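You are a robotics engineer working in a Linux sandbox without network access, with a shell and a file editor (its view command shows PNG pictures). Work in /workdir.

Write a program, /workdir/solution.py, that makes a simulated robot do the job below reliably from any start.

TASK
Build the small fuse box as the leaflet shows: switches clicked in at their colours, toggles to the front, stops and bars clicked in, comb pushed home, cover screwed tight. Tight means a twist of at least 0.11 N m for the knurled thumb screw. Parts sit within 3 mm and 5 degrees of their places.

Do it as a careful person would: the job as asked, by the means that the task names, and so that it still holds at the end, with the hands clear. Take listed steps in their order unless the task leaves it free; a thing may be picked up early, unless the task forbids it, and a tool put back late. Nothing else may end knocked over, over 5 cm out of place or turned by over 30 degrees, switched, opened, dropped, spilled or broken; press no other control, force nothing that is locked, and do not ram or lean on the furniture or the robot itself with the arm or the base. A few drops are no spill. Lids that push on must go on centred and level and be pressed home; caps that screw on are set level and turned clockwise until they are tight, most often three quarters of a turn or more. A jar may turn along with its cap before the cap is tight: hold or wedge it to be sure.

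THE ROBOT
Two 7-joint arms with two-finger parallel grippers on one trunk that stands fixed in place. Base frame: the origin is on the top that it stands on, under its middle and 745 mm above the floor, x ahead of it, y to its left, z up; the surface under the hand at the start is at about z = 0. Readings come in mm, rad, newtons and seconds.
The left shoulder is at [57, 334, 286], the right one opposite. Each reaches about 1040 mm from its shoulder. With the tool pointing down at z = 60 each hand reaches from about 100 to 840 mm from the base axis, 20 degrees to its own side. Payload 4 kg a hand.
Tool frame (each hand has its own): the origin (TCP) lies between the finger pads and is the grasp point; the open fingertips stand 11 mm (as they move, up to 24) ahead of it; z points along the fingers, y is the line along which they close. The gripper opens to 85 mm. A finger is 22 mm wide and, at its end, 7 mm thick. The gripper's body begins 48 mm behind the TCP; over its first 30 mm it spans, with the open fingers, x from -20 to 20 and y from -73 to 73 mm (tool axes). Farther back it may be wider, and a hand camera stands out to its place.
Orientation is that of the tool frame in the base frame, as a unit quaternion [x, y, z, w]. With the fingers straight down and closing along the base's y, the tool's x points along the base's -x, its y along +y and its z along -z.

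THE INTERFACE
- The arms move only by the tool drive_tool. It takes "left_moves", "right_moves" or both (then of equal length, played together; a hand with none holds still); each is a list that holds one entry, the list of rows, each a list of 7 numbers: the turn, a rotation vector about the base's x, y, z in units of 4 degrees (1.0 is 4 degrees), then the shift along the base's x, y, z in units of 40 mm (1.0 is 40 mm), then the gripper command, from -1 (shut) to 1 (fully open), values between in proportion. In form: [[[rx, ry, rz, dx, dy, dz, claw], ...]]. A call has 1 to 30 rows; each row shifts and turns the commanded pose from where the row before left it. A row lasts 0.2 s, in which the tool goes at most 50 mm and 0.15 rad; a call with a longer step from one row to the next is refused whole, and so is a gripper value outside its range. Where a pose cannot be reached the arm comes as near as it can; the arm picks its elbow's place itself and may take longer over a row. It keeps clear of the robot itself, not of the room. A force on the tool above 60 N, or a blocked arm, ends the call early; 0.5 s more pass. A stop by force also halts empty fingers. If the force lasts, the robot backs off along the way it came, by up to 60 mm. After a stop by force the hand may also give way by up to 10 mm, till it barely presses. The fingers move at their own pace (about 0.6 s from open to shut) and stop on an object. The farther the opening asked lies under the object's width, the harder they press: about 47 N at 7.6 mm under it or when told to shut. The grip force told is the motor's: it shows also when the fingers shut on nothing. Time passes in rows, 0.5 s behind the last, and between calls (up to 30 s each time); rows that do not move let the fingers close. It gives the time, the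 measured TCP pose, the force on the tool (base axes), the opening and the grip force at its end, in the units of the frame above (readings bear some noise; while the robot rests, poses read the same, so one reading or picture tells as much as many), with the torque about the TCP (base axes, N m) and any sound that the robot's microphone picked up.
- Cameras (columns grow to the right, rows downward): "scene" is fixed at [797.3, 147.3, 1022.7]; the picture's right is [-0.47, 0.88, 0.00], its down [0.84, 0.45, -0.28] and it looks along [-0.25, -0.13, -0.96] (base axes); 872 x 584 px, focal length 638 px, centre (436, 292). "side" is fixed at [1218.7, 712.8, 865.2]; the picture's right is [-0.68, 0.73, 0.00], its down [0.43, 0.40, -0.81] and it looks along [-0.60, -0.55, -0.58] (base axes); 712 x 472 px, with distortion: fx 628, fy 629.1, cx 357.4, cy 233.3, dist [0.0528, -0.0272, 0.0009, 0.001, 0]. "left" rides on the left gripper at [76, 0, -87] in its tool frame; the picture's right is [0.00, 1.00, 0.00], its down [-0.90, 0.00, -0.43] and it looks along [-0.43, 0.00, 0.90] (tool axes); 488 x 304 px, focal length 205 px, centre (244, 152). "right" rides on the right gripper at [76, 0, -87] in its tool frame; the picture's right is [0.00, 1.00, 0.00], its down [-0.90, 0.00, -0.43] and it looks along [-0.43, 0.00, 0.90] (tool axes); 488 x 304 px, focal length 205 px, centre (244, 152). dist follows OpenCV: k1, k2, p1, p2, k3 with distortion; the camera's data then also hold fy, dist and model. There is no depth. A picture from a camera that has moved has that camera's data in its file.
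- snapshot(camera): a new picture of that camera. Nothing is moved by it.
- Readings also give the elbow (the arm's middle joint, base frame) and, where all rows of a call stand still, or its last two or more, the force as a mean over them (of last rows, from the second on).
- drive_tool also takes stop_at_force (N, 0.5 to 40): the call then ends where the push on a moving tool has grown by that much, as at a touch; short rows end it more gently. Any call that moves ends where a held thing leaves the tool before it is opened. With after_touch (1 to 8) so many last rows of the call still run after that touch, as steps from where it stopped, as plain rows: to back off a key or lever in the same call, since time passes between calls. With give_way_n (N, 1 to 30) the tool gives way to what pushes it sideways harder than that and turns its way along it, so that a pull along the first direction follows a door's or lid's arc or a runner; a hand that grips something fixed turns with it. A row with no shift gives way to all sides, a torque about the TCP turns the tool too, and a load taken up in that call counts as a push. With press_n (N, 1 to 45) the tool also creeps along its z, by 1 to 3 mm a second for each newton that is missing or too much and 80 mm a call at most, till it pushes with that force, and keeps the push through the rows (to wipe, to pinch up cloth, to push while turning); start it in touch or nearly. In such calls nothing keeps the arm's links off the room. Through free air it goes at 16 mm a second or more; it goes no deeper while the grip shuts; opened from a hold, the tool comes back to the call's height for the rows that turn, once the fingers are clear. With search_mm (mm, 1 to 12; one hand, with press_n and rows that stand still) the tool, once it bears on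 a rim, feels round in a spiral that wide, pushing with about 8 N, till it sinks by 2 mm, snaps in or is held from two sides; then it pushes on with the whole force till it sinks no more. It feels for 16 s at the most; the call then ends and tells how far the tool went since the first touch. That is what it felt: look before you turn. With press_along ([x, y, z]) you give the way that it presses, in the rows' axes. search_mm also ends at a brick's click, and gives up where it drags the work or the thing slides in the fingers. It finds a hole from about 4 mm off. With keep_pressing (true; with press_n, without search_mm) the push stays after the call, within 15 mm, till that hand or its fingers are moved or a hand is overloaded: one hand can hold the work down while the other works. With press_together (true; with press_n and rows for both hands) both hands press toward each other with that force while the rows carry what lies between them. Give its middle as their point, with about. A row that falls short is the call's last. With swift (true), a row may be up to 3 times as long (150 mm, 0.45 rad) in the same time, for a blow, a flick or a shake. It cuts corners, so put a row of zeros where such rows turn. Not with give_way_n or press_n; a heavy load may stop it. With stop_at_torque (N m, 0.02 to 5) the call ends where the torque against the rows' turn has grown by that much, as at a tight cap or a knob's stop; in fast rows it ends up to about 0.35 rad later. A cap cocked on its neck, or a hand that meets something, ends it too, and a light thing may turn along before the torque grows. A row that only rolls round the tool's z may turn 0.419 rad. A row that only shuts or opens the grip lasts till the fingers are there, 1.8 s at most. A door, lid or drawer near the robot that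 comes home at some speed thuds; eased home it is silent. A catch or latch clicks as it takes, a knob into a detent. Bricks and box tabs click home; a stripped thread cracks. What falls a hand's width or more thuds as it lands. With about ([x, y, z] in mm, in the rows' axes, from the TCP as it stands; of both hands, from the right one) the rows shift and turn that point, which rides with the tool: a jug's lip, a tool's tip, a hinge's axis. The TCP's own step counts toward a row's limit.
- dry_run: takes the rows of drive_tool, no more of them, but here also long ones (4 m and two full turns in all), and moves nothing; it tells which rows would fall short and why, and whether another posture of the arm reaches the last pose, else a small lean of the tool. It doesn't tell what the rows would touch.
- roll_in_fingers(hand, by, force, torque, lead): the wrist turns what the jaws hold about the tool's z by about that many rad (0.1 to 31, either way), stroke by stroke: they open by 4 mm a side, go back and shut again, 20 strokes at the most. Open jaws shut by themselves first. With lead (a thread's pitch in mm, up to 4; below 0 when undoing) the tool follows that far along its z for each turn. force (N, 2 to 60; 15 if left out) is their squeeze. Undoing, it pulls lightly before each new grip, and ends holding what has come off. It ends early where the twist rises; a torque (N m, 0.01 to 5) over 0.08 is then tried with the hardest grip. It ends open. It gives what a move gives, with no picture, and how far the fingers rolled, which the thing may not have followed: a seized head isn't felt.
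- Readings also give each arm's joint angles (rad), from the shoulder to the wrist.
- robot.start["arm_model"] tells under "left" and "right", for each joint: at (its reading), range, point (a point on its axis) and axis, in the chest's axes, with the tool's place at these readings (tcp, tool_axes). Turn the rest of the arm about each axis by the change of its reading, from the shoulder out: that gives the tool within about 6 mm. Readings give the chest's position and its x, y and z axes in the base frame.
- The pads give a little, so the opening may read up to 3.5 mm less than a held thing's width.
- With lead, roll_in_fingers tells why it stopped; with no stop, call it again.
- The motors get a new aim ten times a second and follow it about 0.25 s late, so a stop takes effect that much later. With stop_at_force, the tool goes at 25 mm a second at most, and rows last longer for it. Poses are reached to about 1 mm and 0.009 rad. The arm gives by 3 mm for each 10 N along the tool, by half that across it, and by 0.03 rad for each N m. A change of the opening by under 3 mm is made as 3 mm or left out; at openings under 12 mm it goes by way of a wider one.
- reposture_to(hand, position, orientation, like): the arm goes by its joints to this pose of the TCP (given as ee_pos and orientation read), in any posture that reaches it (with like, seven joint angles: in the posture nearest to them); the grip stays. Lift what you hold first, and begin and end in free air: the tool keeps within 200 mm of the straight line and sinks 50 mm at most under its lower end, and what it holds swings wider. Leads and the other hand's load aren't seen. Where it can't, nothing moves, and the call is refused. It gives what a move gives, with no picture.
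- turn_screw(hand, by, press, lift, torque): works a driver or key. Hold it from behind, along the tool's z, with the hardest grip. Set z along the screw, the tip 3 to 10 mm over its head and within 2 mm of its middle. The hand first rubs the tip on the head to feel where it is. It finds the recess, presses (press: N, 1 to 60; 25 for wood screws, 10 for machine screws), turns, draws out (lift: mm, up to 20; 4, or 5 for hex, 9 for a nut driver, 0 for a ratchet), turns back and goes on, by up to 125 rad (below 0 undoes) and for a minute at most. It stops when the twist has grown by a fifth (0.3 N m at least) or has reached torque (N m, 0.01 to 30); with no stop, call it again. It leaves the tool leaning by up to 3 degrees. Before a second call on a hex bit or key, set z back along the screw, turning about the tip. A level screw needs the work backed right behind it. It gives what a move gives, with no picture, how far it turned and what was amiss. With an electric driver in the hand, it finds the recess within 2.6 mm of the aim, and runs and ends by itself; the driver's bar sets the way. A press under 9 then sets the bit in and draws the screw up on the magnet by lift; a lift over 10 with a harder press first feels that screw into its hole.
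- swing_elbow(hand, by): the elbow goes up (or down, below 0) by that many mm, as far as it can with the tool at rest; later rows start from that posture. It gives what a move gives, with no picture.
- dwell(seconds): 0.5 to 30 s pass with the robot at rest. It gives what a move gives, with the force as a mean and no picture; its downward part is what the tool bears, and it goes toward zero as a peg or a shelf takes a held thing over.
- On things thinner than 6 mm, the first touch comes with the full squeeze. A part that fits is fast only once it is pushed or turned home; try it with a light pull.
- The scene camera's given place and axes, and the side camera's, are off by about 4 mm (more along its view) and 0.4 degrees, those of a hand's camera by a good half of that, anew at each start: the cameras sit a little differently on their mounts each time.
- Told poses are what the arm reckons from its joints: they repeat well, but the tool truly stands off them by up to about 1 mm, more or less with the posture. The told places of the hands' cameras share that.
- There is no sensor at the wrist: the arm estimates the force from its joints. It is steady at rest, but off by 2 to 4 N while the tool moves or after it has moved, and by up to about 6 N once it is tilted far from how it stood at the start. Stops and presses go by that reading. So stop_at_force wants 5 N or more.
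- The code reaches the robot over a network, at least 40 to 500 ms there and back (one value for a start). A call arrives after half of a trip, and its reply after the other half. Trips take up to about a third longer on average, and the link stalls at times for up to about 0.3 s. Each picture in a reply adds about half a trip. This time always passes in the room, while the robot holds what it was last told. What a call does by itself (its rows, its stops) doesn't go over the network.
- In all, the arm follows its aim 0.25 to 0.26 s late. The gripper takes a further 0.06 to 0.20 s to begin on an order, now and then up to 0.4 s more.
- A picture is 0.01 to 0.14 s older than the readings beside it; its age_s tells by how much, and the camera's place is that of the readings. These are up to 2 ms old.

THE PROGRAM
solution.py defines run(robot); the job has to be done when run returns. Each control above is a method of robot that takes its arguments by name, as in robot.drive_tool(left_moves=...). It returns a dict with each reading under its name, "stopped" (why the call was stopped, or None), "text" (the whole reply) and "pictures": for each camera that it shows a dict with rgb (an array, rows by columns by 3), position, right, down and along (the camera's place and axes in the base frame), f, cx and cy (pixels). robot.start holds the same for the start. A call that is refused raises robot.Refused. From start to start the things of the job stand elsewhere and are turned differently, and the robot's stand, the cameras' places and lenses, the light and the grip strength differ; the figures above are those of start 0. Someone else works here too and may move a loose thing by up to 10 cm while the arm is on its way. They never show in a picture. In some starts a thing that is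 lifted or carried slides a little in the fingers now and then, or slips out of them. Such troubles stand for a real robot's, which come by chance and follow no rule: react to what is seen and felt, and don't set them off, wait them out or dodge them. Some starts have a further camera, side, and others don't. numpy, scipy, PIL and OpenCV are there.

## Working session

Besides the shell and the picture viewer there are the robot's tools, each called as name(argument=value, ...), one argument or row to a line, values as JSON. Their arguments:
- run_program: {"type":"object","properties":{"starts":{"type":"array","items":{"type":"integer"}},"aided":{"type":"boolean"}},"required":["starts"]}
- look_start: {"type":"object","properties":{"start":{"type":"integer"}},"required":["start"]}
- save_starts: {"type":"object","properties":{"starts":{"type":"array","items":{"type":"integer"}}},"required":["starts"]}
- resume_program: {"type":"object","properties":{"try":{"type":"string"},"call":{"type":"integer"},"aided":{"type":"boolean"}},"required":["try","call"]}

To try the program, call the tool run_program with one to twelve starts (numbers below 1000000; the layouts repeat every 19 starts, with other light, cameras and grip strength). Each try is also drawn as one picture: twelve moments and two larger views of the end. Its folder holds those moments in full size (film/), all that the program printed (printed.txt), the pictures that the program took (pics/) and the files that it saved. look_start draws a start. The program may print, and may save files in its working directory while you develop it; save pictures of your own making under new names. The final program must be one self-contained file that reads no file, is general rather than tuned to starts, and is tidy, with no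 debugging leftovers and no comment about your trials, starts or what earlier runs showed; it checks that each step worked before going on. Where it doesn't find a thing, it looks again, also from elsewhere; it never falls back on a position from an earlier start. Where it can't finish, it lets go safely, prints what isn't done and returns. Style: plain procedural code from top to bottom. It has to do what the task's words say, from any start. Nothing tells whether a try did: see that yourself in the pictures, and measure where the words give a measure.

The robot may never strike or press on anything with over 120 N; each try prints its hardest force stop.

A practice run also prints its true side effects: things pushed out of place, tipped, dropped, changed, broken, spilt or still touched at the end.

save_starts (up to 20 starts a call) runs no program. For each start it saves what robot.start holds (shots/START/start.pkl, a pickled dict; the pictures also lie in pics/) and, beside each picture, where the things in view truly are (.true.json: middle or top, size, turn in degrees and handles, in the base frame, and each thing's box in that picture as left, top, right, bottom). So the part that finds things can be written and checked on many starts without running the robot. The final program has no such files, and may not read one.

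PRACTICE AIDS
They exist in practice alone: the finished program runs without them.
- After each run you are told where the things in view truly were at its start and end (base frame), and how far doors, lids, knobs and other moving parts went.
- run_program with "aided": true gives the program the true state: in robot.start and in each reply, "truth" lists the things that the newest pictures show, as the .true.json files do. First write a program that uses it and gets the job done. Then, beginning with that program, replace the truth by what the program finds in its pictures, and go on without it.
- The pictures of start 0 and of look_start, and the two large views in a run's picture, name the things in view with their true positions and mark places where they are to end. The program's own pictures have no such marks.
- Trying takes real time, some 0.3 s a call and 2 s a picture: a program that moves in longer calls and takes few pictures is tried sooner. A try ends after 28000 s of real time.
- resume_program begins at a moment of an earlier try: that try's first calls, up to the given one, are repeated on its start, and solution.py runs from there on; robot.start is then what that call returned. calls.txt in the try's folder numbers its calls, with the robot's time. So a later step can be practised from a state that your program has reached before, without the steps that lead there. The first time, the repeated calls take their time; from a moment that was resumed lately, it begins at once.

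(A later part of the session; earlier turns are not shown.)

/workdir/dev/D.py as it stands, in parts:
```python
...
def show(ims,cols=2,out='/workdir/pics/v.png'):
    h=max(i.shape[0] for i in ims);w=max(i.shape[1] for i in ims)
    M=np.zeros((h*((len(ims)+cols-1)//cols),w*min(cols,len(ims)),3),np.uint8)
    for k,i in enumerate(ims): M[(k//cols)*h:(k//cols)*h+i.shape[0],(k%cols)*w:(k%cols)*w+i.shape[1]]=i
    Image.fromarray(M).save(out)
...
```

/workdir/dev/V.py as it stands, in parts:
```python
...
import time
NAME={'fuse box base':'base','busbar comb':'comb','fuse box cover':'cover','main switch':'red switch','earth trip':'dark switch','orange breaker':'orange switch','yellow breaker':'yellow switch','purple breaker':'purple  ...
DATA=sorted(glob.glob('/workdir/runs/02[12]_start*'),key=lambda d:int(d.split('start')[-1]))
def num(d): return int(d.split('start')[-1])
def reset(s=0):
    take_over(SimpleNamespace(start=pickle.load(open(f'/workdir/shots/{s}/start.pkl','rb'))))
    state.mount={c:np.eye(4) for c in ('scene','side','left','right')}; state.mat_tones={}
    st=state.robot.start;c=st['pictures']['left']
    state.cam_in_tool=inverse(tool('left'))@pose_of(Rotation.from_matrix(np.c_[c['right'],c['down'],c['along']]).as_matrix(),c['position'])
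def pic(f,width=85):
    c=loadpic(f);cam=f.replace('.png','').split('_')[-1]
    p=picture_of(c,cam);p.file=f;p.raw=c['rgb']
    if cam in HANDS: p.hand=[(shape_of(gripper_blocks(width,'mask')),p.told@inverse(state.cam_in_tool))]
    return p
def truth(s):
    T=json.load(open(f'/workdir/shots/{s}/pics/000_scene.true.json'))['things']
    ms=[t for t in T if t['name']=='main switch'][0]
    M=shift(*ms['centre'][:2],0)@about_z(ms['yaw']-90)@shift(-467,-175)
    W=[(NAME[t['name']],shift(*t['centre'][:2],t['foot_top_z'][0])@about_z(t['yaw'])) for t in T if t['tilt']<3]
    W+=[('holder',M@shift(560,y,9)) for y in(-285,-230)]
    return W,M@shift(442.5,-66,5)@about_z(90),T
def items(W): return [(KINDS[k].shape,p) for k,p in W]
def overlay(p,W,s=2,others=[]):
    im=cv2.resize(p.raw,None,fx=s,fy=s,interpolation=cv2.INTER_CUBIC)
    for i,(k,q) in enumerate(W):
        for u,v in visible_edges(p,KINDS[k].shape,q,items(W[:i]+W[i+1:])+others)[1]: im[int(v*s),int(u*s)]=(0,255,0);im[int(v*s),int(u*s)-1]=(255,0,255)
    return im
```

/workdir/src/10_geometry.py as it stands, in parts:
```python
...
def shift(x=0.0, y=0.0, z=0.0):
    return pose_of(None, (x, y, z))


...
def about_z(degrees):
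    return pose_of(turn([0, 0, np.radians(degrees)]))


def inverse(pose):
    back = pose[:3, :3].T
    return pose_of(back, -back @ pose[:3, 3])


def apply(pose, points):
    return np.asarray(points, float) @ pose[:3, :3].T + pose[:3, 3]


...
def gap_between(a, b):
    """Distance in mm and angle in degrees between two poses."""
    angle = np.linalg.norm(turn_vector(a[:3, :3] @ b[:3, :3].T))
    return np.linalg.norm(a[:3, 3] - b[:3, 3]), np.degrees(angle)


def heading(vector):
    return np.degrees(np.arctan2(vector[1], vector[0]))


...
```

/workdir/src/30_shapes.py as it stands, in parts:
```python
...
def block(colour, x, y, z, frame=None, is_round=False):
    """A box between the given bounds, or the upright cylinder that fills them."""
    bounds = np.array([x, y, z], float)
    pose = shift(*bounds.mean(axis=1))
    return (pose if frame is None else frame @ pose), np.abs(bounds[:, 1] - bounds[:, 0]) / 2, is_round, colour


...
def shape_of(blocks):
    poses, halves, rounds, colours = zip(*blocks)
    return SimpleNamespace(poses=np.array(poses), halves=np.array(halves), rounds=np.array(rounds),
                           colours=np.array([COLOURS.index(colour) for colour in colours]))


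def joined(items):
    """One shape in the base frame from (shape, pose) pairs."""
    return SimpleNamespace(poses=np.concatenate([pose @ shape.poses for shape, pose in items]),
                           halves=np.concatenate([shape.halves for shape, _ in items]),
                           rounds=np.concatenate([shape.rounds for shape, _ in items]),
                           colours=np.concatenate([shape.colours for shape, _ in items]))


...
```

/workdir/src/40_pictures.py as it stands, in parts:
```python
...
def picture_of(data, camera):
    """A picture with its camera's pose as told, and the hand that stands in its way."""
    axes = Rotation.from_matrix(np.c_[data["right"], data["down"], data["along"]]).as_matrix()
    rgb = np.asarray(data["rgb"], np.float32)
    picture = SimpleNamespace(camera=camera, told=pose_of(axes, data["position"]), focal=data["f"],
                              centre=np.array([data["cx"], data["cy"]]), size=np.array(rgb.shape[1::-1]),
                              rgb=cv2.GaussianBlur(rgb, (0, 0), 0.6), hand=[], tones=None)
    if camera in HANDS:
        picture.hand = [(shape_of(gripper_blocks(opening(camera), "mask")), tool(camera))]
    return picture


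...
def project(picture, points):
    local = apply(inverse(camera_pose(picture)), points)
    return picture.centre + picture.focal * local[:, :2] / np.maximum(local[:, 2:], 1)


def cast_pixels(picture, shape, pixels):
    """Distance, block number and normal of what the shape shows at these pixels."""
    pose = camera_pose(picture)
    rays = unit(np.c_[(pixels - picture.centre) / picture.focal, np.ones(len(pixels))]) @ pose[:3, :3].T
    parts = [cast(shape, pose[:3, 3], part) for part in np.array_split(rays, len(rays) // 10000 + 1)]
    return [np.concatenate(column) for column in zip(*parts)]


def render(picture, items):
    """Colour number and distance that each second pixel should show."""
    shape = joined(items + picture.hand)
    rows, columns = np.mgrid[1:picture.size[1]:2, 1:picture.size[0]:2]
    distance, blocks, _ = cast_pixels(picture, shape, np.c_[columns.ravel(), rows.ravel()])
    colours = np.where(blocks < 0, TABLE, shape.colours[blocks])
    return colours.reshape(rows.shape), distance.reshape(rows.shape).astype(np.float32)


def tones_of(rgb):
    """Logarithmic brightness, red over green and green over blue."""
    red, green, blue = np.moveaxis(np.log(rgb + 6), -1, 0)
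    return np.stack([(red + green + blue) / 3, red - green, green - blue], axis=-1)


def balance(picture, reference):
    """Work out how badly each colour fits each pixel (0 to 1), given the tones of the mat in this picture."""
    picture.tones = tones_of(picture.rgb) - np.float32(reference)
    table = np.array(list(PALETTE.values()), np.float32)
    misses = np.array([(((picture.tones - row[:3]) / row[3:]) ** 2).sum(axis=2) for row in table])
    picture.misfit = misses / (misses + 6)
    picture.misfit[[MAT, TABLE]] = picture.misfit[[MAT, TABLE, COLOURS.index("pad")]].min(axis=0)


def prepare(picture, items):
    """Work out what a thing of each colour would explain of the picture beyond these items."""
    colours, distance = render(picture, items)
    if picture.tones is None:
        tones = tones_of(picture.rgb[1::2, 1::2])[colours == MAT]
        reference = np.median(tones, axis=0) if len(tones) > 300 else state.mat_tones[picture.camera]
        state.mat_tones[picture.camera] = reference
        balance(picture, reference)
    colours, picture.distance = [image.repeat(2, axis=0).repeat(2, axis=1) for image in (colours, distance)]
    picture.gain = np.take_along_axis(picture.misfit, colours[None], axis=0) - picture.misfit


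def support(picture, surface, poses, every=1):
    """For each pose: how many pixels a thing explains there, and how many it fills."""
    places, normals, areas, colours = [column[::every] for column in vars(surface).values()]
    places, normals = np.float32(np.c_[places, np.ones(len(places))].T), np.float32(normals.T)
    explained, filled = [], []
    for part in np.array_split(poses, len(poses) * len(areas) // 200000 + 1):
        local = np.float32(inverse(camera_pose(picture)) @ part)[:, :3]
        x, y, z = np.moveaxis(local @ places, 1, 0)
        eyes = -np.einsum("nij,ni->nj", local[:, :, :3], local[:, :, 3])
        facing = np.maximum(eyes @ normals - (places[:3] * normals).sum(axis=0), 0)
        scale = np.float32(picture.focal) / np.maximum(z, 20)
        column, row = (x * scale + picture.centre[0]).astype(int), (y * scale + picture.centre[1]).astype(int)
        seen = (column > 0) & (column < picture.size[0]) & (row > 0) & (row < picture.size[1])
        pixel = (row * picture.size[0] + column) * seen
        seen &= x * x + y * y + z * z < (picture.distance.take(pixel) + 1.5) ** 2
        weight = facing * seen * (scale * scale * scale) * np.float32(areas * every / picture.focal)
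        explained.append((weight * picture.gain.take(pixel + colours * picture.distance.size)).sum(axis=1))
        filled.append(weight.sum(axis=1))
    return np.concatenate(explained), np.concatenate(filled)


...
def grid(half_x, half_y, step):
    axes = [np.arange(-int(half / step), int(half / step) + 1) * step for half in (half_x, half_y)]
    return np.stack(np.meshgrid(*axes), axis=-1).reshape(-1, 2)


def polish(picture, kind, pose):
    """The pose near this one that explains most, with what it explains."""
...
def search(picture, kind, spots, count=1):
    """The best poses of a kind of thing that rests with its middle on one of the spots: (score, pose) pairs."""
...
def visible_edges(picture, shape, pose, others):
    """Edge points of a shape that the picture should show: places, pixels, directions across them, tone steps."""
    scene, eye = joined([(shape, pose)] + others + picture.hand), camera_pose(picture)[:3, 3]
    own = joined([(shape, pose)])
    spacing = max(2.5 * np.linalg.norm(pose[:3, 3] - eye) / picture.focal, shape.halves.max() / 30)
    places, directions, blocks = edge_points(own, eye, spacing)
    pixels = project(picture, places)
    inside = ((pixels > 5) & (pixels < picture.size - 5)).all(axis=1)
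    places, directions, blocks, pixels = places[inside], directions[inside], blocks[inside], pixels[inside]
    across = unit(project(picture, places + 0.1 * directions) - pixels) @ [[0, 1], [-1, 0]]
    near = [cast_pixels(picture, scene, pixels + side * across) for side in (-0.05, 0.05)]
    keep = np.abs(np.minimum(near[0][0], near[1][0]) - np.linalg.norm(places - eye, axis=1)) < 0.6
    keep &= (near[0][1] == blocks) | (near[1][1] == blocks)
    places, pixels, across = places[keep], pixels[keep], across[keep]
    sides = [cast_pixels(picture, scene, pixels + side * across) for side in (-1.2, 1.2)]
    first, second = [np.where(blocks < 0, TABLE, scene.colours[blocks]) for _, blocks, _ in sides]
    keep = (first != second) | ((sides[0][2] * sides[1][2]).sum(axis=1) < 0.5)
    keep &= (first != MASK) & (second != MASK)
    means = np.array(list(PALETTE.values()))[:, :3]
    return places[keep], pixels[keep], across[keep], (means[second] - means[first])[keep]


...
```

```bash
cd /workdir; cat > src/05_colours.py <<'E'
# Colours as logarithms relative to the mat: brightness, red over green, green over blue; then their spreads.
PALETTE = {
    "mat": (0.0, 0.0, 0.0, 0.3, 0.04, 0.045),
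    "pad": (-0.35, -0.43, -0.16, 0.28, 0.06, 0.04),
    "table": (0.45, -0.05, 0.03, 0.25, 0.04, 0.05),
    "white": (0.88, -0.2, -0.21, 0.3, 0.045, 0.045),
    "grey": (0.4, -0.17, -0.18, 0.42, 0.05, 0.05),
    "steel": (0.65, -0.22, -0.24, 0.4, 0.045, 0.045),
    "slate": (-0.16, -0.19, -0.22, 0.3, 0.055, 0.06),
    "dark": (-0.45, -0.18, -0.21, 0.35, 0.055, 0.06),
    "red": (0.03, 0.8, -0.16, 0.35, 0.3, 0.07),
    "orange": (0.2, 0.35, 0.38, 0.35, 0.11, 0.28),
    "yellow": (0.4, -0.02, 0.85, 0.3, 0.06, 0.38),
    "purple": (0.1, 0.12, -0.78, 0.3, 0.1, 0.2),
    "blue": (-0.05, -0.52, -0.72, 0.45, 0.14, 0.14),
    "green": (-0.12, -0.82, 0.25, 0.45, 0.2, 0.14),
    "brass": (0.2, -0.05, 0.25, 0.65, 0.1, 0.28),
    "copper": (-0.1, 0.26, 0.14, 0.45, 0.1, 0.15),
    "wood": (0.3, -0.02, 0.06, 0.4, 0.05, 0.08),
    "mask": (-0.8, -0.12, -0.15, 0.5, 0.08, 0.08),
}
COLOURS = list(PALETTE)
TONES = np.array(list(PALETTE.values()), np.float32)
MAT, PAD, TABLE, WHITE, MASK = map(COLOURS.index, ("mat", "pad", "table", "white", "mask"))
E
python - <<'E'
s=open('/workdir/src/40_pictures.py').read()
a=s.index('def render(');b=s.index('def tones_of(')
s=s[:a]+s[b:]
a=s.index('def balance(');b=s.index('def support(')
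s=s[:a]+'''def balance(picture, reference):
    """Work out how badly each colour fits each pixel (0 to 1), given the tones of the mat in this picture."""
    tones = np.moveaxis(tones_of(picture.rgb) - np.float32(reference), 2, 0).copy()
    misses = np.array([(((tones - row[:3, None, None]) / row[3:, None, None]) ** 2).sum(axis=0) for row in TONES])
    picture.misfit = misses / (misses + 6)


def expect(picture, items, afresh=True):
    """Take the items as known, and work out what a thing of each colour would explain beyond them."""
    rows, columns = np.mgrid[1:picture.size[1]:2, 1:picture.size[0]:2]
    shape = joined(items + picture.hand)
    distance, blocks, _ = cast_pixels(picture, shape, np.c_[columns.ravel(), rows.ravel()])
    distance, colours = [image.reshape(rows.shape).repeat(2, axis=0).repeat(2, axis=1)
                         for image in (np.float32(distance), np.where(blocks < 0, TABLE, shape.colours[blocks]))]
    if afresh:
        bare = picture.rgb[colours == MAT]
        if len(bare) > 1500:
            state.mat_tones[picture.camera] = np.median(tones_of(bare[::7]), axis=0)
        balance(picture, state.mat_tones.get(picture.camera, state.mat_tones["scene"]))
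    else:
        colours, distance = np.where(distance < picture.distance, colours, picture.colours), \\
            np.minimum(distance, picture.distance)
    known = np.where(colours <= TABLE, picture.misfit[:TABLE + 1].min(axis=0),
                     np.take_along_axis(picture.misfit, colours[None], axis=0))
    picture.colours, picture.distance, picture.gain = colours, distance, known - picture.misfit


'''+s[b:]
s=s.replace(", hand=[], tones=None)",", hand=[])")
s=s.replace('''    means = np.array(list(PALETTE.values()))[:, :3]
    return places[keep], pixels[keep], across[keep], (means[second] - means[first])[keep]''','''    return places[keep], pixels[keep], across[keep], (TONES[second] - TONES[first])[keep, :3]''')
open('/workdir/src/40_pictures.py','w').write(s)
E
cat > src/45_finding.py <<'E'
# ---------------------------------------------------------------- finding things

def items_of(things):
    return [(thing.kind.shape, thing.pose) for thing in things if thing.pose is not None]


def surroundings(*left_out):
    """All that is known to stand on the table, as (shape, pose) pairs."""
    things = [thing for thing in state.things if not any(thing is one for one in left_out)]
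    return items_of(things) + [(KINDS["bench"].shape, state.bench)]


def middle_of(thing):
    return apply(thing.pose, thing.kind.middle)


def find_bench(picture):
    """The mat's pose, with y towards the leaflet behind it; None where the picture shows no mat."""
    tones = tones_of(picture.rgb[::3, ::3]).reshape(-1, 3)
    low, high = np.percentile(tones[:, 0], [90, 97])
    state.mat_tones["scene"] = np.median(tones[(tones[:, 0] >= low) & (tones[:, 0] <= high)], axis=0) - TONES[WHITE, :3]
    kind = KINDS["bench"]
    spots = np.c_[grid(300, 350, 25) + [450, 0]] @ np.eye(2, 3) + [0, 0, MAT_TOP - 4]
    balance(picture, state.mat_tones["scene"])
    for _ in range(2):
        picture.distance = np.full(picture.misfit.shape[1:], 1e4, np.float32)
        picture.gain = picture.misfit[MAT] + picture.misfit[TABLE] - 2 * picture.misfit
        score, pose = search(picture, kind, spots, 3)[0]
        pose = polish(picture, kind, pose)[1]
        expect(picture, [(shape_of([block("mat", (-MAT_X, MAT_X), (-MAT_Y, MAT_Y), (0, 4))]), pose)])
    return pose if pose[:3, 1] @ pose[:3, 3] < 0 else pose @ about_z(180)


def promising(picture, kind, places):
    """Spots for a kind of thing to rest on, among these places, where the picture shows its colours."""
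    if kind is KINDS["base"]:
        spots = np.c_[places, np.full(len(places), PAD_TOP)]
    else:
        spots = np.c_[places, np.full(len(places), MAT_TOP)]
    middles = spots + [0, 0, kind.size.min() / 2]
    pixels = project(picture, middles).astype(int)
    inside = ((pixels >= 0) & (pixels < picture.size)).all(axis=1)
    blur = int(kind.size.min() * picture.focal / np.linalg.norm(middles.mean(axis=0) - picture.told[:3, 3])) + 3
    gain = cv2.blur(picture.gain[np.unique(kind.shape.colours)].max(axis=0).clip(0), (blur, blur))
    return spots[inside][gain[pixels[inside, 1], pixels[inside, 0]] > 0.1]


def spot(picture, things, reach=40.0):
    """Find these things anywhere on or by the mat, the clearest first. Those not found get no pose."""
    for thing in things:
        thing.pose = None
    expect(picture, surroundings())
    for group in ([thing for thing in things if thing.kind.size.max() > 200],
                  [thing for thing in things if thing.kind.size.max() <= 200]):
        guesses = {}
        for name in {thing.name for thing in group}:
            kind = KINDS[name]
            places = grid(MAT_X + reach, MAT_Y + reach / 2, kind.step) - [0, reach / 2]
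            spots = promising(picture, kind, places @ state.bench[:2, :2].T + state.bench[:2, 3])
            if len(spots):
                guesses[name] = np.array([pose for _, pose in search(picture, kind, spots, 24)])
        while True:
            ranks = []
            for thing in group:
                if thing.pose is None and thing.name in guesses:
                    explained, filled = support(picture, thing.kind.surface, guesses[thing.name])
                    ranks += [(score, score / (area + 20), thing, pose)
                              for score, area, pose in zip(explained, filled, guesses[thing.name])]
            ranks = [rank for rank in ranks if rank[1] > LEAST_LIKENESS]
            if not ranks:
                break
            score, likeness, thing, pose = max(ranks, key=lambda rank: rank[0] * rank[1])
            thing.pose, thing.dbg = polish(picture, thing.kind, pose)[1], (score, likeness)
            expect(picture, items_of([thing]), afresh=False)
LEAST_LIKENESS = 0.05
E
cat >> dev/V.py <<'E'
ALL=['base','cover','comb']+[c+' switch' for c,_ in SWITCH_ROW]+['end stop']*2+['blue bar','green bar']+['screw','holder']*2
def mk(): state.things=[SimpleNamespace(name=n,kind=KINDS[n],pose=None,dbg=(0,0)) for n in ALL]
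def WW(): return [(t.name,t.pose) for t in state.things if t.pose is not None]
def report(T,B):
    out=[]
    for t in state.things:
        if t.pose is None: out.append(t.name+' MISSING');continue
        m=middle_of(t)
        c=[(np.hypot(*(np.array(x['centre'][:2])-m[:2])),i) for i,x in enumerate(T) if NAME[x['name']]==t.name]
        if t.name in('holder',): continue
        e,i=min(c);x=T[i];tilt=np.degrees(np.arccos(np.clip(t.pose[2,2],-1,1)))
        per=180 if 'bar' in t.name or 'stop' in t.name else 360
        dy=(heading(t.pose[:3,0])-x['yaw']+per/2)%per-per/2 if t.name!='screw' and x['tilt']<5 else 0
        if t.name=='screw' and 20<e<100: continue
        if e>14 or abs(dy)>10 or abs(min(tilt,180-tilt)-x['tilt'])>20: out.append(f'{t.name} e={e:.0f} dy={dy:.0f} tilt={tilt:.0f}/{x["tilt"]} {np.round(t.dbg,2)}')
    return out
E
cat > dev/t6.py <<'E'
from V import *
ims=[]
for d in DATA:
    s=num(d)
    if len(sys.argv)>1 and str(s) not in sys.argv: continue
    reset(s);W,B,T=truth(s);mk()
    p=pic(sorted(glob.glob(d+f'/pics/*_scene.png'))[1]);t=time.time()
    state.bench=find_bench(p);t1=time.time()
    spot(p,state.things)
    print(s,np.round(gap_between(state.bench,B)),round(t1-t,1),round(time.time()-t1,1),report(T,B),'lik',{n:round(float(min(t.dbg[1] for t in state.things if t.name==n)),2) for n in('base','cover','comb','end stop','screw','holder','blue bar','dark switch')})
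    ims.append(overlay(p,WW()+[('bench',state.bench)]))
show(ims[:1],1)
E
cd dev; python t6.py
```

```text
0 [316.  52.] 0.9 7.5 ['base MISSING', 'cover MISSING', 'comb e=677 dy=90 tilt=180/0 [71.08  0.1 ]', 'dark switch e=222 dy=66 tilt=90/0 [1049.52    0.52]', 'orange switch e=116 dy=-169 tilt=90/0 [26.58  0.05]', 'yellow switch e=118 dy=-163 tilt=90/0 [463.51   0.43]', 'yellow switch e=104 dy=82 tilt=90/0 [38.59  0.05]', 'orange switch MISSING', 'purple switch e=118 dy=15 tilt=0/0 [31.05  0.1 ]', 'end stop e=72 dy=-86 tilt=90/0 [89.14  0.36]', 'end stop e=79 dy=-86 tilt=90/0 [29.98  0.24]', 'screw MISSING', 'screw MISSING'] lik {'base': 0.0, 'cover': 0.0, 'comb': 0.1, 'end stop': 0.24, 'screw': 0.0, 'holder': 0.21, 'blue bar': 0.28, 'dark switch': 0.52}
1 [401.   0.] 0.7 1.4 ['base MISSING', 'cover MISSING', 'comb MISSING', 'red switch MISSING', 'dark switch MISSING', 'orange switch MISSING', 'yellow switch MISSING', 'yellow switch MISSING', 'orange switch MISSING', 'purple switch MISSING', 'purple switch MISSING', 'end stop MISSING', 'end stop MISSING', 'blue bar MISSING', 'green bar e=91 dy=0 tilt=0/90 [72.25  0.19]', 'screw MISSING', 'screw MISSING'] lik {'base': 0.0, 'cover': 0.0, 'comb': 0.0, 'end stop': 0.0, 'screw': 0.0, 'holder': 0.16, 'blue bar': 0.0, 'dark switch': 0.0}
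2 [226.   1.] 0.8 5.8 ['base e=4 dy=-179 tilt=0/0 [12983.96     0.4 ]', 'cover MISSING', 'red switch MISSING', 'dark switch e=19 dy=0 tilt=90/90 [1822.61    0.58]', 'orange switch e=142 dy=-59 tilt=90/0 [24.01  0.07]', 'yellow switch e=113 dy=77 tilt=90/0 [289.55   0.43]', 'yellow switch e=84 dy=79 tilt=90/0 [166.3    0.17]', 'orange switch MISSING', 'purple switch e=131 dy=-151 tilt=90/0 [37.36  0.05]', 'purple switch MISSING', 'end stop e=129 dy=-5 tilt=90/0 [8.45 0.09]', 'end stop e=120 dy=-14 tilt=90/0 [3.4  0.07]'] lik {'base': 0.4, 'cover': 0.0, 'comb': 0.43, 'end stop': 0.07, 'screw': 0.34, 'holder': 0.25, 'blue bar': 0.32, 'dark switch': 0.58}
3 [488.  17.] 0.8 9.2 ['cover MISSING', 'comb e=690 dy=82 tilt=90/0 [60.59  0.13]', 'red switch e=77 dy=178 tilt=90/0 [709.35   0.46]', 'dark switch e=251 dy=-64 tilt=90/0 [953.05   0.53]', 'orange switch MISSING', 'yellow switch e=102 dy=124 tilt=90/0 [81.73  0.2 ]', 'yellow switch MISSING', 'orange switch MISSING', 'purple switch MISSING', 'purple switch MISSING', 'end stop e=47 dy=81 tilt=90/0 [12.27  0.25]', 'end stop MISSING', 'blue bar e=227 dy=-90 tilt=90/0 [133.74   0.23]', 'screw MISSING', 'screw MISSING'] lik {'base': 0.62, 'cover': 0.0, 'comb': 0.13, 'end stop': 0.0, 'screw': 0.0, 'holder': 0.26, 'blue bar': 0.23, 'dark switch': 0.53}
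4 [371.  43.] 0.7 5.2 ['base MISSING', 'red switch e=344 dy=1 tilt=90/0 [560.49   0.4 ]', 'dark switch e=730 dy=0 tilt=90/90 [259.54   0.22]', 'orange switch e=530 dy=-102 tilt=90/0 [91.53  0.11]', 'yellow switch e=549 dy=89 tilt=90/0 [178.97   0.17]', 'yellow switch e=280 dy=-72 tilt=90/0 [119.03   0.17]', 'orange switch e=506 dy=-124 tilt=90/0 [30.95  0.08]', 'purple switch e=616 dy=-92 tilt=90/0 [42.08  0.07]', 'purple switch e=563 dy=85 tilt=90/0 [35.64  0.08]', 'end stop e=612 dy=0 tilt=0/0 [21.92  0.12]', 'end stop e=564 dy=1 tilt=0/0 [18.73  0.11]', 'blue bar e=748 dy=-44 tilt=90/0 [144.54   0.43]', 'green bar e=798 dy=-44 tilt=90/0 [156.87   0.47]', 'screw e=11 dy=0 tilt=0/90 [11.71  0.06]'] lik {'base': 0.0, 'cover': 0.35, 'comb': 0.35, 'end stop': 0.11, 'screw': 0.06, 'holder': 0.33, 'blue bar': 0.43, 'dark switch': 0.22}
5 [284.   0.] 0.8 5.7 ['cover MISSING', 'comb e=716 dy=19 tilt=0/0 [202.45   0.16]', 'red switch e=428 dy=-39 tilt=90/0 [1445.83    0.53]', 'dark switch e=575 dy=-82 tilt=90/0 [1768.3     0.61]', 'orange switch MISSING', 'yellow switch e=460 dy=-81 tilt=90/0 [131.92   0.11]', 'yellow switch e=369 dy=-81 tilt=90/0 [145.16   0.1 ]', 'orange switch MISSING', 'purple switch e=532 dy=119 tilt=90/0 [69.53  0.05]', 'purple switch MISSING', 'end stop e=56 dy=63 tilt=90/0 [323.58   0.4 ]', 'end stop e=130 dy=-4 tilt=90/0 [178.02   0.37]'] lik {'base': 0.46, 'cover': 0.0, 'comb': 0.16, 'end stop': 0.37, 'screw': 0.32, 'holder': 0.18, 'blue bar': 0.76, 'dark switch': 0.61}
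6 [358.   0.] 0.8 2.3 ['base MISSING', 'cover MISSING', 'comb MISSING', 'red switch MISSING', 'dark switch MISSING', 'orange switch MISSING', 'yellow switch MISSING', 'yellow switch MISSING', 'orange switch MISSING', 'purple switch MISSING', 'purple switch MISSING', 'end stop MISSING', 'end stop MISSING', 'blue bar e=406 dy=0 tilt=90/90 [18.04  0.08]', 'green bar e=93 dy=-2 tilt=0/0 [42.46  0.1 ]', 'screw MISSING', 'screw MISSING'] lik {'base': 0.0, 'cover': 0.0, 'comb': 0.0, 'end stop': 0.0, 'screw': 0.0, 'holder': 0.22, 'blue bar': 0.08, 'dark switch': 0.0}
7 [365.  14.] 0.8 3.5 ['base MISSING', 'cover MISSING', 'comb e=750 dy=-139 tilt=0/0 [39.35  0.06]', 'red switch e=234 dy=60 tilt=90/0 [344.82   0.24]', 'dark switch MISSING', 'orange switch MISSING', 'yellow switch MISSING', 'yellow switch MISSING', 'orange switch MISSING', 'purple switch MISSING', 'purple switch MISSING', 'end stop MISSING', 'end stop MISSING', 'blue bar e=267 dy=-2 tilt=0/0 [107.88   0.22]', 'green bar e=160 dy=22 tilt=90/0 [181.81   0.27]', 'screw MISSING', 'screw MISSING'] lik {'base': 0.0, 'cover': 0.0, 'comb': 0.06, 'end stop': 0.0, 'screw': 0.0, 'holder': 0.21, 'blue bar': 0.22, 'dark switch': 0.0}
9 [296.   4.] 0.8 4.8 ['cover MISSING', 'comb e=727 dy=-164 tilt=0/0 [242.64   0.18]', 'red switch e=69 dy=2 tilt=90/0 [842.87   0.29]', 'dark switch MISSING', 'orange switch MISSING', 'yellow switch e=60 dy=21 tilt=90/0 [509.93   0.28]', 'yellow switch MISSING', 'orange switch MISSING', 'purple switch MISSING', 'purple switch MISSING', 'end stop e=136 dy=-9 tilt=90/0 [27.96  0.1 ]', 'end stop e=65 dy=5 tilt=90/0 [7.23 0.06]'] lik {'base': 0.44, 'cover': 0.0, 'comb': 0.18, 'end stop': 0.06, 'screw': 0.35, 'holder': 0.21, 'blue bar': 0.36, 'dark switch': 0.0}
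13 [505.   1.] 0.8 2.5 ['base MISSING', 'cover MISSING', 'comb MISSING', 'red switch MISSING', 'dark switch MISSING', 'orange switch MISSING', 'yellow switch MISSING', 'yellow switch MISSING', 'orange switch MISSING', 'purple switch MISSING', 'purple switch MISSING', 'end stop e=539 dy=-4 tilt=90/0 [10.25  0.06]', 'end stop MISSING', 'blue bar e=199 dy=-14 tilt=0/0 [82.42  0.24]', 'green bar e=114 dy=-4 tilt=90/0 [162.19   0.27]', 'screw MISSING', 'screw MISSING'] lik {'base': 0.0, 'cover': 0.0, 'comb': 0.0, 'end stop': 0.0, 'screw': 0.0, 'holder': 0.24, 'blue bar': 0.24, 'dark switch': 0.0}
14 [348.  41.] 0.8 6.2 ['base MISSING', 'red switch e=538 dy=-95 tilt=90/0 [269.55   0.19]', 'dark switch e=393 dy=-134 tilt=90/0 [499.08   0.24]', 'orange switch e=467 dy=80 tilt=90/0 [28.05  0.05]', 'yellow switch e=271 dy=44 tilt=90/0 [48.09  0.08]', 'yellow switch MISSING', 'orange switch MISSING', 'purple switch e=664 dy=90 tilt=90/0 [175.3    0.14]', 'purple switch e=625 dy=-86 tilt=90/0 [97.39  0.09]', 'end stop e=643 dy=2 tilt=0/0 [19.87  0.11]', 'end stop e=583 dy=1 tilt=0/0 [19.51  0.1 ]', 'blue bar e=654 dy=0 tilt=90/90 [184.98   0.43]', 'green bar e=803 dy=-42 tilt=90/0 [193.08   0.45]', 'screw e=9 dy=0 tilt=90/0 [10.13  0.06]', 'screw MISSING'] lik {'base': 0.0, 'cover': 0.1, 'comb': 0.33, 'end stop': 0.1, 'screw': 0.0, 'holder': 0.32, 'blue bar': 0.43, 'dark switch': 0.24}
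16 [371.  36.] 0.9 5.5 ['base MISSING', 'red switch MISSING', 'dark switch e=349 dy=122 tilt=90/0 [841.34   0.38]', 'orange switch e=297 dy=-167 tilt=90/0 [239.95   0.3 ]', 'yellow switch e=228 dy=104 tilt=90/0 [126.49   0.23]', 'yellow switch MISSING', 'orange switch MISSING', 'purple switch e=383 dy=40 tilt=90/0 [61.2   0.08]', 'purple switch MISSING', 'end stop MISSING', 'end stop MISSING', 'blue bar e=635 dy=0 tilt=90/90 [243.36   0.55]', 'green bar e=755 dy=-51 tilt=0/0 [102.4    0.14]', 'screw e=12 dy=0 tilt=90/0 [31.11  0.17]', 'screw MISSING'] lik {'base': 0.0, 'cover': 0.06, 'comb': 0.36, 'end stop': 0.0, 'screw': 0.0, 'holder': 0.3, 'blue bar': 0.55, 'dark switch': 0.38}
18 [408.   5.] 0.8 2.8 ['base MISSING', 'cover MISSING', 'comb e=144 dy=-170 tilt=0/0 [35.56  0.08]', 'red switch MISSING', 'dark switch MISSING', 'orange switch MISSING', 'yellow switch e=495 dy=115 tilt=90/0 [1.71 0.07]', 'yellow switch e=495 dy=115 tilt=90/0 [1.71 0.07]', 'orange switch MISSING', 'purple switch e=595 dy=-59 tilt=90/0 [1.72 0.07]', 'purple switch e=595 dy=-59 tilt=90/0 [1.72 0.07]', 'end stop MISSING', 'end stop MISSING', 'blue bar e=460 dy=10 tilt=90/0 [101.69   0.23]', 'green bar e=581 dy=11 tilt=0/0 [134.71   0.29]', 'screw MISSING', 'screw MISSING'] lik {'base': 0.0, 'cover': 0.0, 'comb': 0.08, 'end stop': 0.0, 'screw': 0.0, 'holder': 0.23, 'blue bar': 0.23, 'dark switch': 0.0}
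27 [363.  20.] 0.8 2.4 ['base MISSING', 'cover MISSING', 'comb MISSING', 'red switch MISSING', 'dark switch MISSING', 'orange switch MISSING', 'yellow switch MISSING', 'yellow switch MISSING', 'orange switch MISSING', 'purple switch MISSING', 'purple switch MISSING', 'end stop e=160 dy=2 tilt=90/0 [18.29  0.08]', 'end stop MISSING', 'blue bar e=203 dy=6 tilt=0/0 [63.41  0.12]', 'screw MISSING', 'screw MISSING'] lik {'base': 0.0, 'cover': 0.0, 'comb': 0.0, 'end stop': 0.0, 'screw': 0.0, 'holder': 0.22, 'blue bar': 0.12, 'dark switch': 0.0}
```

```bash
cd /workdir/dev; cat > t7.py <<'E'
from V import *
ims=[]
for d in DATA:
    s=num(d);reset(s);W,B,T=truth(s);mk()
    p=pic(sorted(glob.glob(d+f'/pics/*_scene.png'))[1])
    tones = tones_of(p.rgb[::3, ::3]).reshape(-1, 3)
    low, high = np.percentile(tones[:, 0], [90, 97])
    ref=np.median(tones[(tones[:, 0] >= low) & (tones[:, 0] <= high)], axis=0) - TONES[WHITE, :3]
    state.mat_tones['scene']=ref
    expect(p,items(W+[('bench',B)]));tt=tones_of(p.rgb)-state.mat_tones['scene']
    b=inverse(B)
    def at(x,y): u=project(p,apply(B,[[x,y,0]]))[0].astype(int).clip(8,p.size-9);return np.median(tt[u[1]-4:u[1]+4,u[0]-4:u[0]+4].reshape(-1,3),0)
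    print(s,ref-state.mat_tones['scene'],'table',at(-445,0),at(450,0),at(0,-178),'floor',at(0,-330))
    balance(p,ref);g=p.misfit[TABLE]-p.misfit[MAT]
    ims.append(cv2.resize(np.dstack([(g*127+128).astype(np.uint8)]*3),None,fx=.5,fy=.5))
show(ims[:12],4)
E
python t7.py
```

```text
0 [-0.01  0.02  0.03] table [ 0.9  -0.17 -0.19] [ 0.49 -0.07  0.02] [ 0.52 -0.06  0.01] floor [ 0.32  0.03 -0.04]
1 [-0.03  0.02  0.03] table [ 0.39 -0.03  0.05] [ 0.44 -0.07  0.01] [ 0.44 -0.07  0.01] floor [ 0.32 -0.01 -0.09]
2 [0.02 0.01 0.01] table [ 0.4  -0.03  0.06] [ 0.41 -0.06  0.02] [ 0.48 -0.07  0.01] floor [ 0.37 -0.01 -0.07]
3 [-0.04  0.03  0.04] table [ 0.28 -0.01  0.05] [ 0.34 -0.05  0.03] [ 0.34 -0.05 -0.  ] floor [0.66 0.1  0.04]
4 [-0.04  0.02  0.02] table [ 0.36 -0.02  0.04] [ 0.51 -0.07  0.02] [ 0.38 -0.06 -0.  ] floor [ 0.33 -0.02 -0.09]
5 [-0.04  0.02  0.02] table [ 0.35 -0.03  0.05] [ 0.33 -0.08 -0.  ] [ 0.48 -0.06  0.02] floor [ 0.29  0.04 -0.05]
6 [-0.04  0.02  0.03] table [ 0.89 -0.18 -0.19] [ 0.46 -0.08  0.01] [ 0.52 -0.06  0.01] floor [ 0.3   0.   -0.09]
7 [-0.15 -0.01  0.02] table [ 0.74 -0.21 -0.19] [ 0.43 -0.07  0.  ] [ 0.35 -0.04  0.03] floor [ 0.33  0.01 -0.04]
9 [0.04 0.02 0.03] table [ 0.37 -0.01  0.07] [ 0.45 -0.06  0.02] [ 0.57 -0.06  0.01] floor [ 0.34  0.05 -0.04]
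13 [-0.03  0.03  0.03] table [ 0.36 -0.04  0.04] [ 0.43 -0.07  0.02] [ 0.45 -0.06  0.02] floor [ 0.27 -0.01 -0.09]
14 [-0.08  0.01  0.03] table [ 0.37 -0.06  0.02] [ 0.44 -0.09  0.  ] [ 0.48 -0.08 -0.  ] floor [ 0.25 -0.04 -0.11]
16 [-0.03  0.02  0.03] table [ 0.28 -0.04  0.02] [ 0.5  -0.08  0.02] [ 0.44 -0.07  0.01] floor [ 0.34 -0.03 -0.12]
18 [-0.06  0.02  0.02] table [ 0.73 -0.2  -0.21] [ 0.52 -0.07  0.01] [ 0.48 -0.08  0.01] floor [ 0.22  0.03 -0.09]
27 [0.02 0.01 0.03] table [ 0.45 -0.05  0.04] [ 0.5  -0.08  0.01] [ 0.42 -0.06  0.01] floor [ 0.41 -0.01 -0.06]
```

View /workdir/pics/v.png

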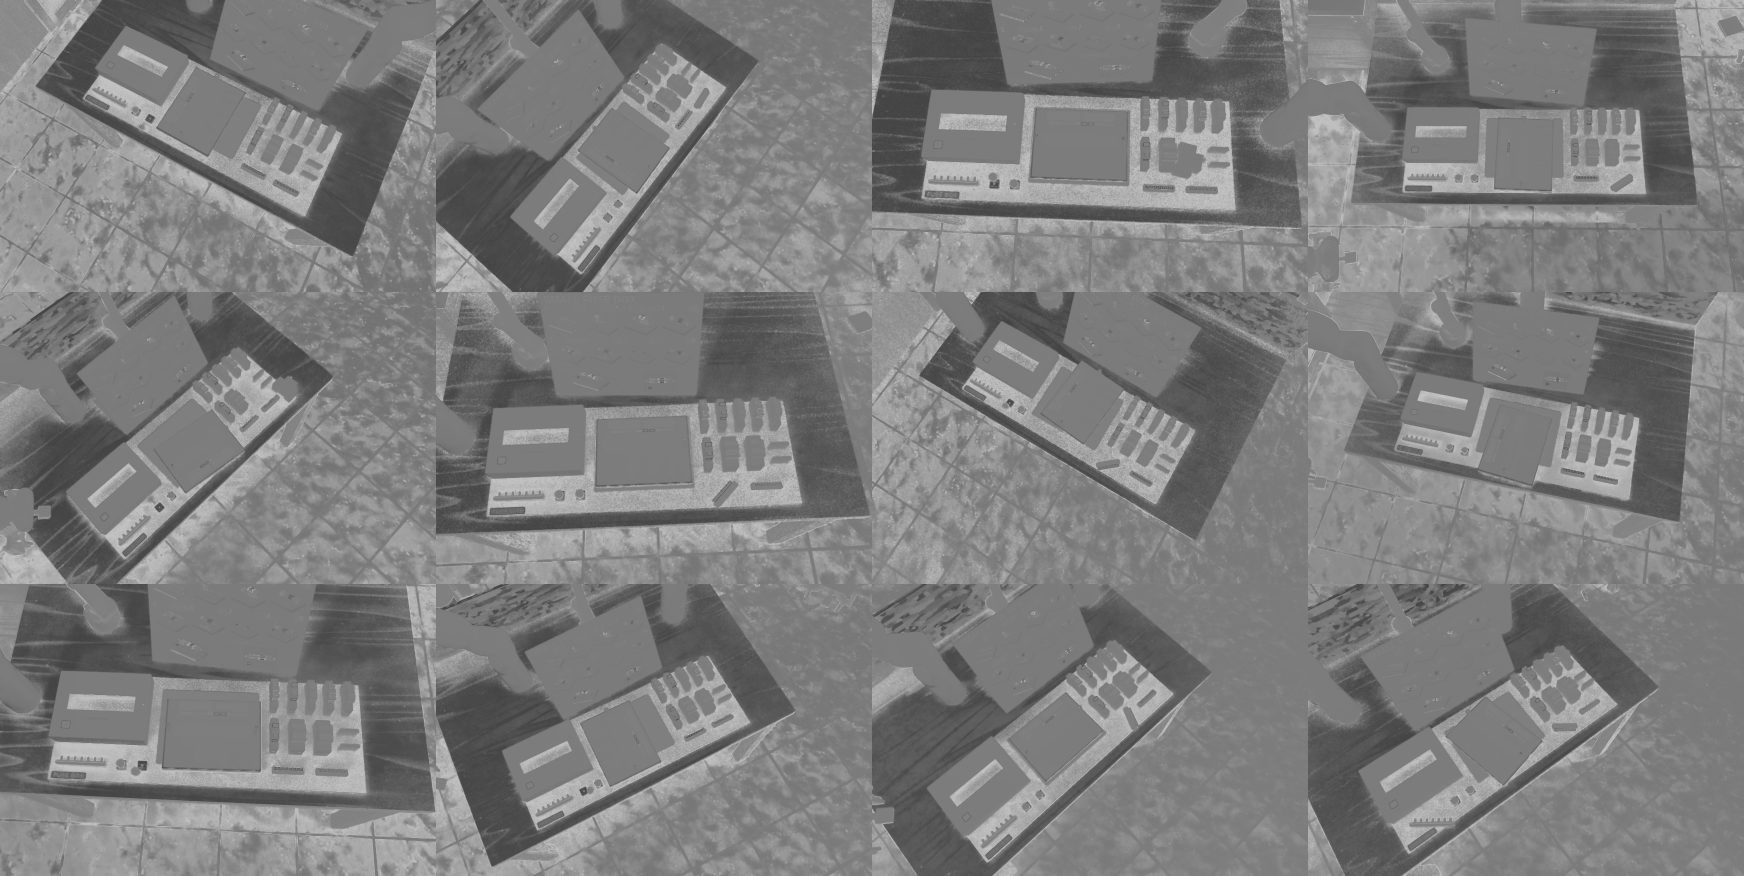

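```bash
cd /workdir; python - <<'E'
s=open('/workdir/src/45_finding.py').read()
s=s.replace("""        score, pose = search(picture, kind, spots, 3)[0]""","""        picture.gain[TABLE] *= 4
        score, pose = search(picture, kind, spots, 3)[0]""")
s=s.replace("axis=0) - TONES[WHITE, :3]","axis=0) - [0.85, -0.18, -0.18]")
open('/workdir/src/45_finding.py','w').write(s)
s=open('/workdir/dev/V.py').read()
s=s.replace("M@shift(442.5,-66,5)@about_z(90)","M@shift(442.5,-66,5)@about_z(90)@shift(5.2,-1.9)")
s=s.replace("    return out\n","    return out[:4]\n")
open('/workdir/dev/V.py','w').write(s)
E
cd dev; python t6.py
```

```text
0 [13.  0.] 1.0 15.3 ['dark switch e=8 dy=-179 tilt=90/0 [881.91   0.51]', 'orange switch MISSING', 'yellow switch MISSING', 'yellow switch MISSING'] lik {'base': 0.51, 'cover': 0.33, 'comb': 0.34, 'end stop': 0.0, 'screw': 0.0, 'holder': 0.28, 'blue bar': 0.22, 'dark switch': 0.51}
1 [300.   5.] 0.8 3.3 ['base MISSING', 'cover MISSING', 'comb e=366 dy=4 tilt=180/0 [17.96  0.06]', 'red switch e=209 dy=98 tilt=90/0 [757.42   0.43]'] lik {'base': 0.0, 'cover': 0.0, 'comb': 0.06, 'end stop': 0.0, 'screw': 0.0, 'holder': 0.29, 'blue bar': 0.15, 'dark switch': 0.34}
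2 [18.  1.] 0.8 14.7 ['red switch MISSING', 'dark switch e=27 dy=0 tilt=90/90 [486.74   0.15]', 'orange switch MISSING', 'yellow switch e=127 dy=166 tilt=90/0 [1962.62    0.69]'] lik {'base': 0.56, 'cover': 0.4, 'comb': 0.44, 'end stop': 0.0, 'screw': 0.3, 'holder': 0.28, 'blue bar': 0.26, 'dark switch': 0.15}
3 [35.  1.] 0.8 16.9 ['dark switch MISSING', 'orange switch e=116 dy=172 tilt=90/0 [38.83  0.05]', 'yellow switch e=139 dy=-173 tilt=90/0 [521.73   0.53]', 'yellow switch MISSING'] lik {'base': 0.5, 'cover': 0.2, 'comb': 0.34, 'end stop': 0.05, 'screw': 0.0, 'holder': 0.29, 'blue bar': 0.38, 'dark switch': 0.0}
4 [361.  45.] 0.8 5.3 ['base MISSING', 'red switch e=332 dy=-70 tilt=90/0 [225.77   0.17]', 'dark switch e=511 dy=0 tilt=90/90 [667.38   0.48]', 'orange switch MISSING'] lik {'base': 0.0, 'cover': 0.35, 'comb': 0.35, 'end stop': 0.0, 'screw': 0.0, 'holder': 0.34, 'blue bar': 0.46, 'dark switch': 0.48}
5 [20.  0.] 0.9 16.4 ['orange switch MISSING', 'yellow switch MISSING', 'yellow switch MISSING', 'orange switch MISSING'] lik {'base': 0.56, 'cover': 0.37, 'comb': 0.38, 'end stop': 0.09, 'screw': 0.0, 'holder': 0.3, 'blue bar': 0.74, 'dark switch': 0.46}
6 [354.   0.] 0.8 2.3 ['base MISSING', 'cover MISSING', 'comb MISSING', 'red switch MISSING'] lik {'base': 0.0, 'cover': 0.0, 'comb': 0.0, 'end stop': 0.0, 'screw': 0.0, 'holder': 0.23, 'blue bar': 0.08, 'dark switch': 0.0}
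7 [371.  12.] 0.8 3.2 ['base MISSING', 'cover MISSING', 'comb e=166 dy=155 tilt=0/0 [89.57  0.13]', 'red switch MISSING'] lik {'base': 0.0, 'cover': 0.0, 'comb': 0.13, 'end stop': 0.0, 'screw': 0.0, 'holder': 0.22, 'blue bar': 0.29, 'dark switch': 0.0}
9 [22.  1.] 0.9 17.5 ['dark switch MISSING', 'orange switch MISSING', 'yellow switch e=132 dy=-176 tilt=90/0 [938.13   0.52]', 'yellow switch MISSING'] lik {'base': 0.56, 'cover': 0.23, 'comb': 0.36, 'end stop': 0.23, 'screw': 0.0, 'holder': 0.29, 'blue bar': 0.31, 'dark switch': 0.0}
13 [321.  28.] 0.8 5.5 ['base MISSING', 'red switch e=343 dy=-130 tilt=90/0 [976.08   0.52]', 'dark switch MISSING', 'orange switch MISSING'] lik {'base': 0.0, 'cover': 0.11, 'comb': 0.37, 'end stop': 0.0, 'screw': 0.23, 'holder': 0.28, 'blue bar': 0.14, 'dark switch': 0.0}
14 [334.  45.] 0.8 7.0 ['base MISSING', 'red switch e=327 dy=10 tilt=90/0 [583.27   0.28]', 'dark switch MISSING', 'orange switch MISSING'] lik {'base': 0.0, 'cover': 0.1, 'comb': 0.34, 'end stop': 0.11, 'screw': 0.0, 'holder': 0.32, 'blue bar': 0.43, 'dark switch': 0.0}
16 [319.  35.] 0.9 6.5 ['base MISSING', 'red switch e=314 dy=-153 tilt=90/0 [132.21   0.07]', 'dark switch e=359 dy=-152 tilt=90/0 [820.26   0.37]', 'orange switch e=303 dy=-70 tilt=90/0 [64.91  0.1 ]'] lik {'base': 0.0, 'cover': 0.13, 'comb': 0.37, 'end stop': 0.0, 'screw': 0.15, 'holder': 0.32, 'blue bar': 0.56, 'dark switch': 0.37}
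18 [16.  0.] 0.8 13.2 ['orange switch MISSING', 'yellow switch MISSING', 'yellow switch MISSING', 'orange switch MISSING'] lik {'base': 0.63, 'cover': 0.54, 'comb': 0.37, 'end stop': 0.0, 'screw': 0.0, 'holder': 0.22, 'blue bar': 0.24, 'dark switch': 0.61}
27 [370.  90.] 0.8 9.2 ['base e=41 dy=178 tilt=0/0 [3467.67    0.16]', 'cover MISSING', 'comb MISSING', 'orange switch MISSING'] lik {'base': 0.16, 'cover': 0.0, 'comb': 0.0, 'end stop': 0.0, 'screw': 0.0, 'holder': 0.3, 'blue bar': 0.39, 'dark switch': 0.48}
```

```bash
cd /workdir/dev; cat > t7.py <<'E'
from V import *
d=DATA[5]
s=num(d);reset(s);W,B,T=truth(s);mk();state.mount['scene']=pickle.load(open('mounts.pkl','rb'))[s,'scene']
p=pic(sorted(glob.glob(d+f'/pics/*_scene.png'))[1])
state.mat_tones['scene']=np.zeros(3)
expect(p,items([('bench',B)]))
for k,q in W: 
    e,f=support(p,KINDS[k].surface,q[None]);print(k,e,f,e/f)
k=KINDS['orange switch'];print(k.rests,k.middle,k.surface.areas.sum())
show([overlay(p,W+[('bench',B)],2)[300:900]],1)
E
python t7.py
```

```text
base [14652.81] [30673.02] [0.48]
comb [477.8] [1354.42] [0.35]
cover [8721.56] [33515.11] [0.26]
red switch [854.39] [2521.32] [0.34]
dark switch [1044.51] [2680.45] [0.39]
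orange switch [270.4] [1304.93] [0.21]
yellow switch [280.85] [1409.76] [0.2]
yellow switch [255.21] [1392.8] [0.18]
orange switch [461.68] [1619.78] [0.29]
purple switch [493.79] [1515.54] [0.33]
purple switch [591.06] [1722.99] [0.34]
end stop [148.2] [495.95] [0.3]
end stop [123.06] [487.9] [0.25]
green bar [373.16] [884.39] [0.42]
screw [52.94] [285.27] [0.19]
holder [45.41] [393.39] [0.12]
holder [31.57] [384.43] [0.08]
[array([[ 1.,  0.,  0.,  0.],
       [ 0.,  1.,  0.,  0.],
       [ 0.,  0.,  1., 37.],
       [ 0.,  0.,  0.,  1.]]), array([[ 0. ,  0. ,  1. ,  0. ],
       [ 0. ,  1. ,  0. ,  0. ],
       [-1. ,  0. ,  0. ,  8.8],
       [ 0. ,  0. ,  0. ,  1. ]]), array([[ 0. ,  0. , -1. ,  0. ],
       [ 0. ,  1. ,  0. ,  0. ],
       [ 1. ,  0. ,  0. ,  8.8],
       [ 0. ,  0. ,  0. ,  1. ]]), array([[ 1. ,  0. ,  0. ,  0. ],
       [ 0. ,  0. , -1. ,  0. ],
       [ 0. ,  1. ,  0. , 42.6],
       [ 0. ,  0. ,  0. ,  1. ]]), array([[ 1. ,  0. ,  0. ,  0. ],
       [ 0. ,  0. ,  1. ,  0. ],
       [ 0. , -1. ,  0. , 42.6],
       [ 0. ,  0. ,  0. ,  1. ]])] [ 0.  0. 37.] 15212.29337025634
```

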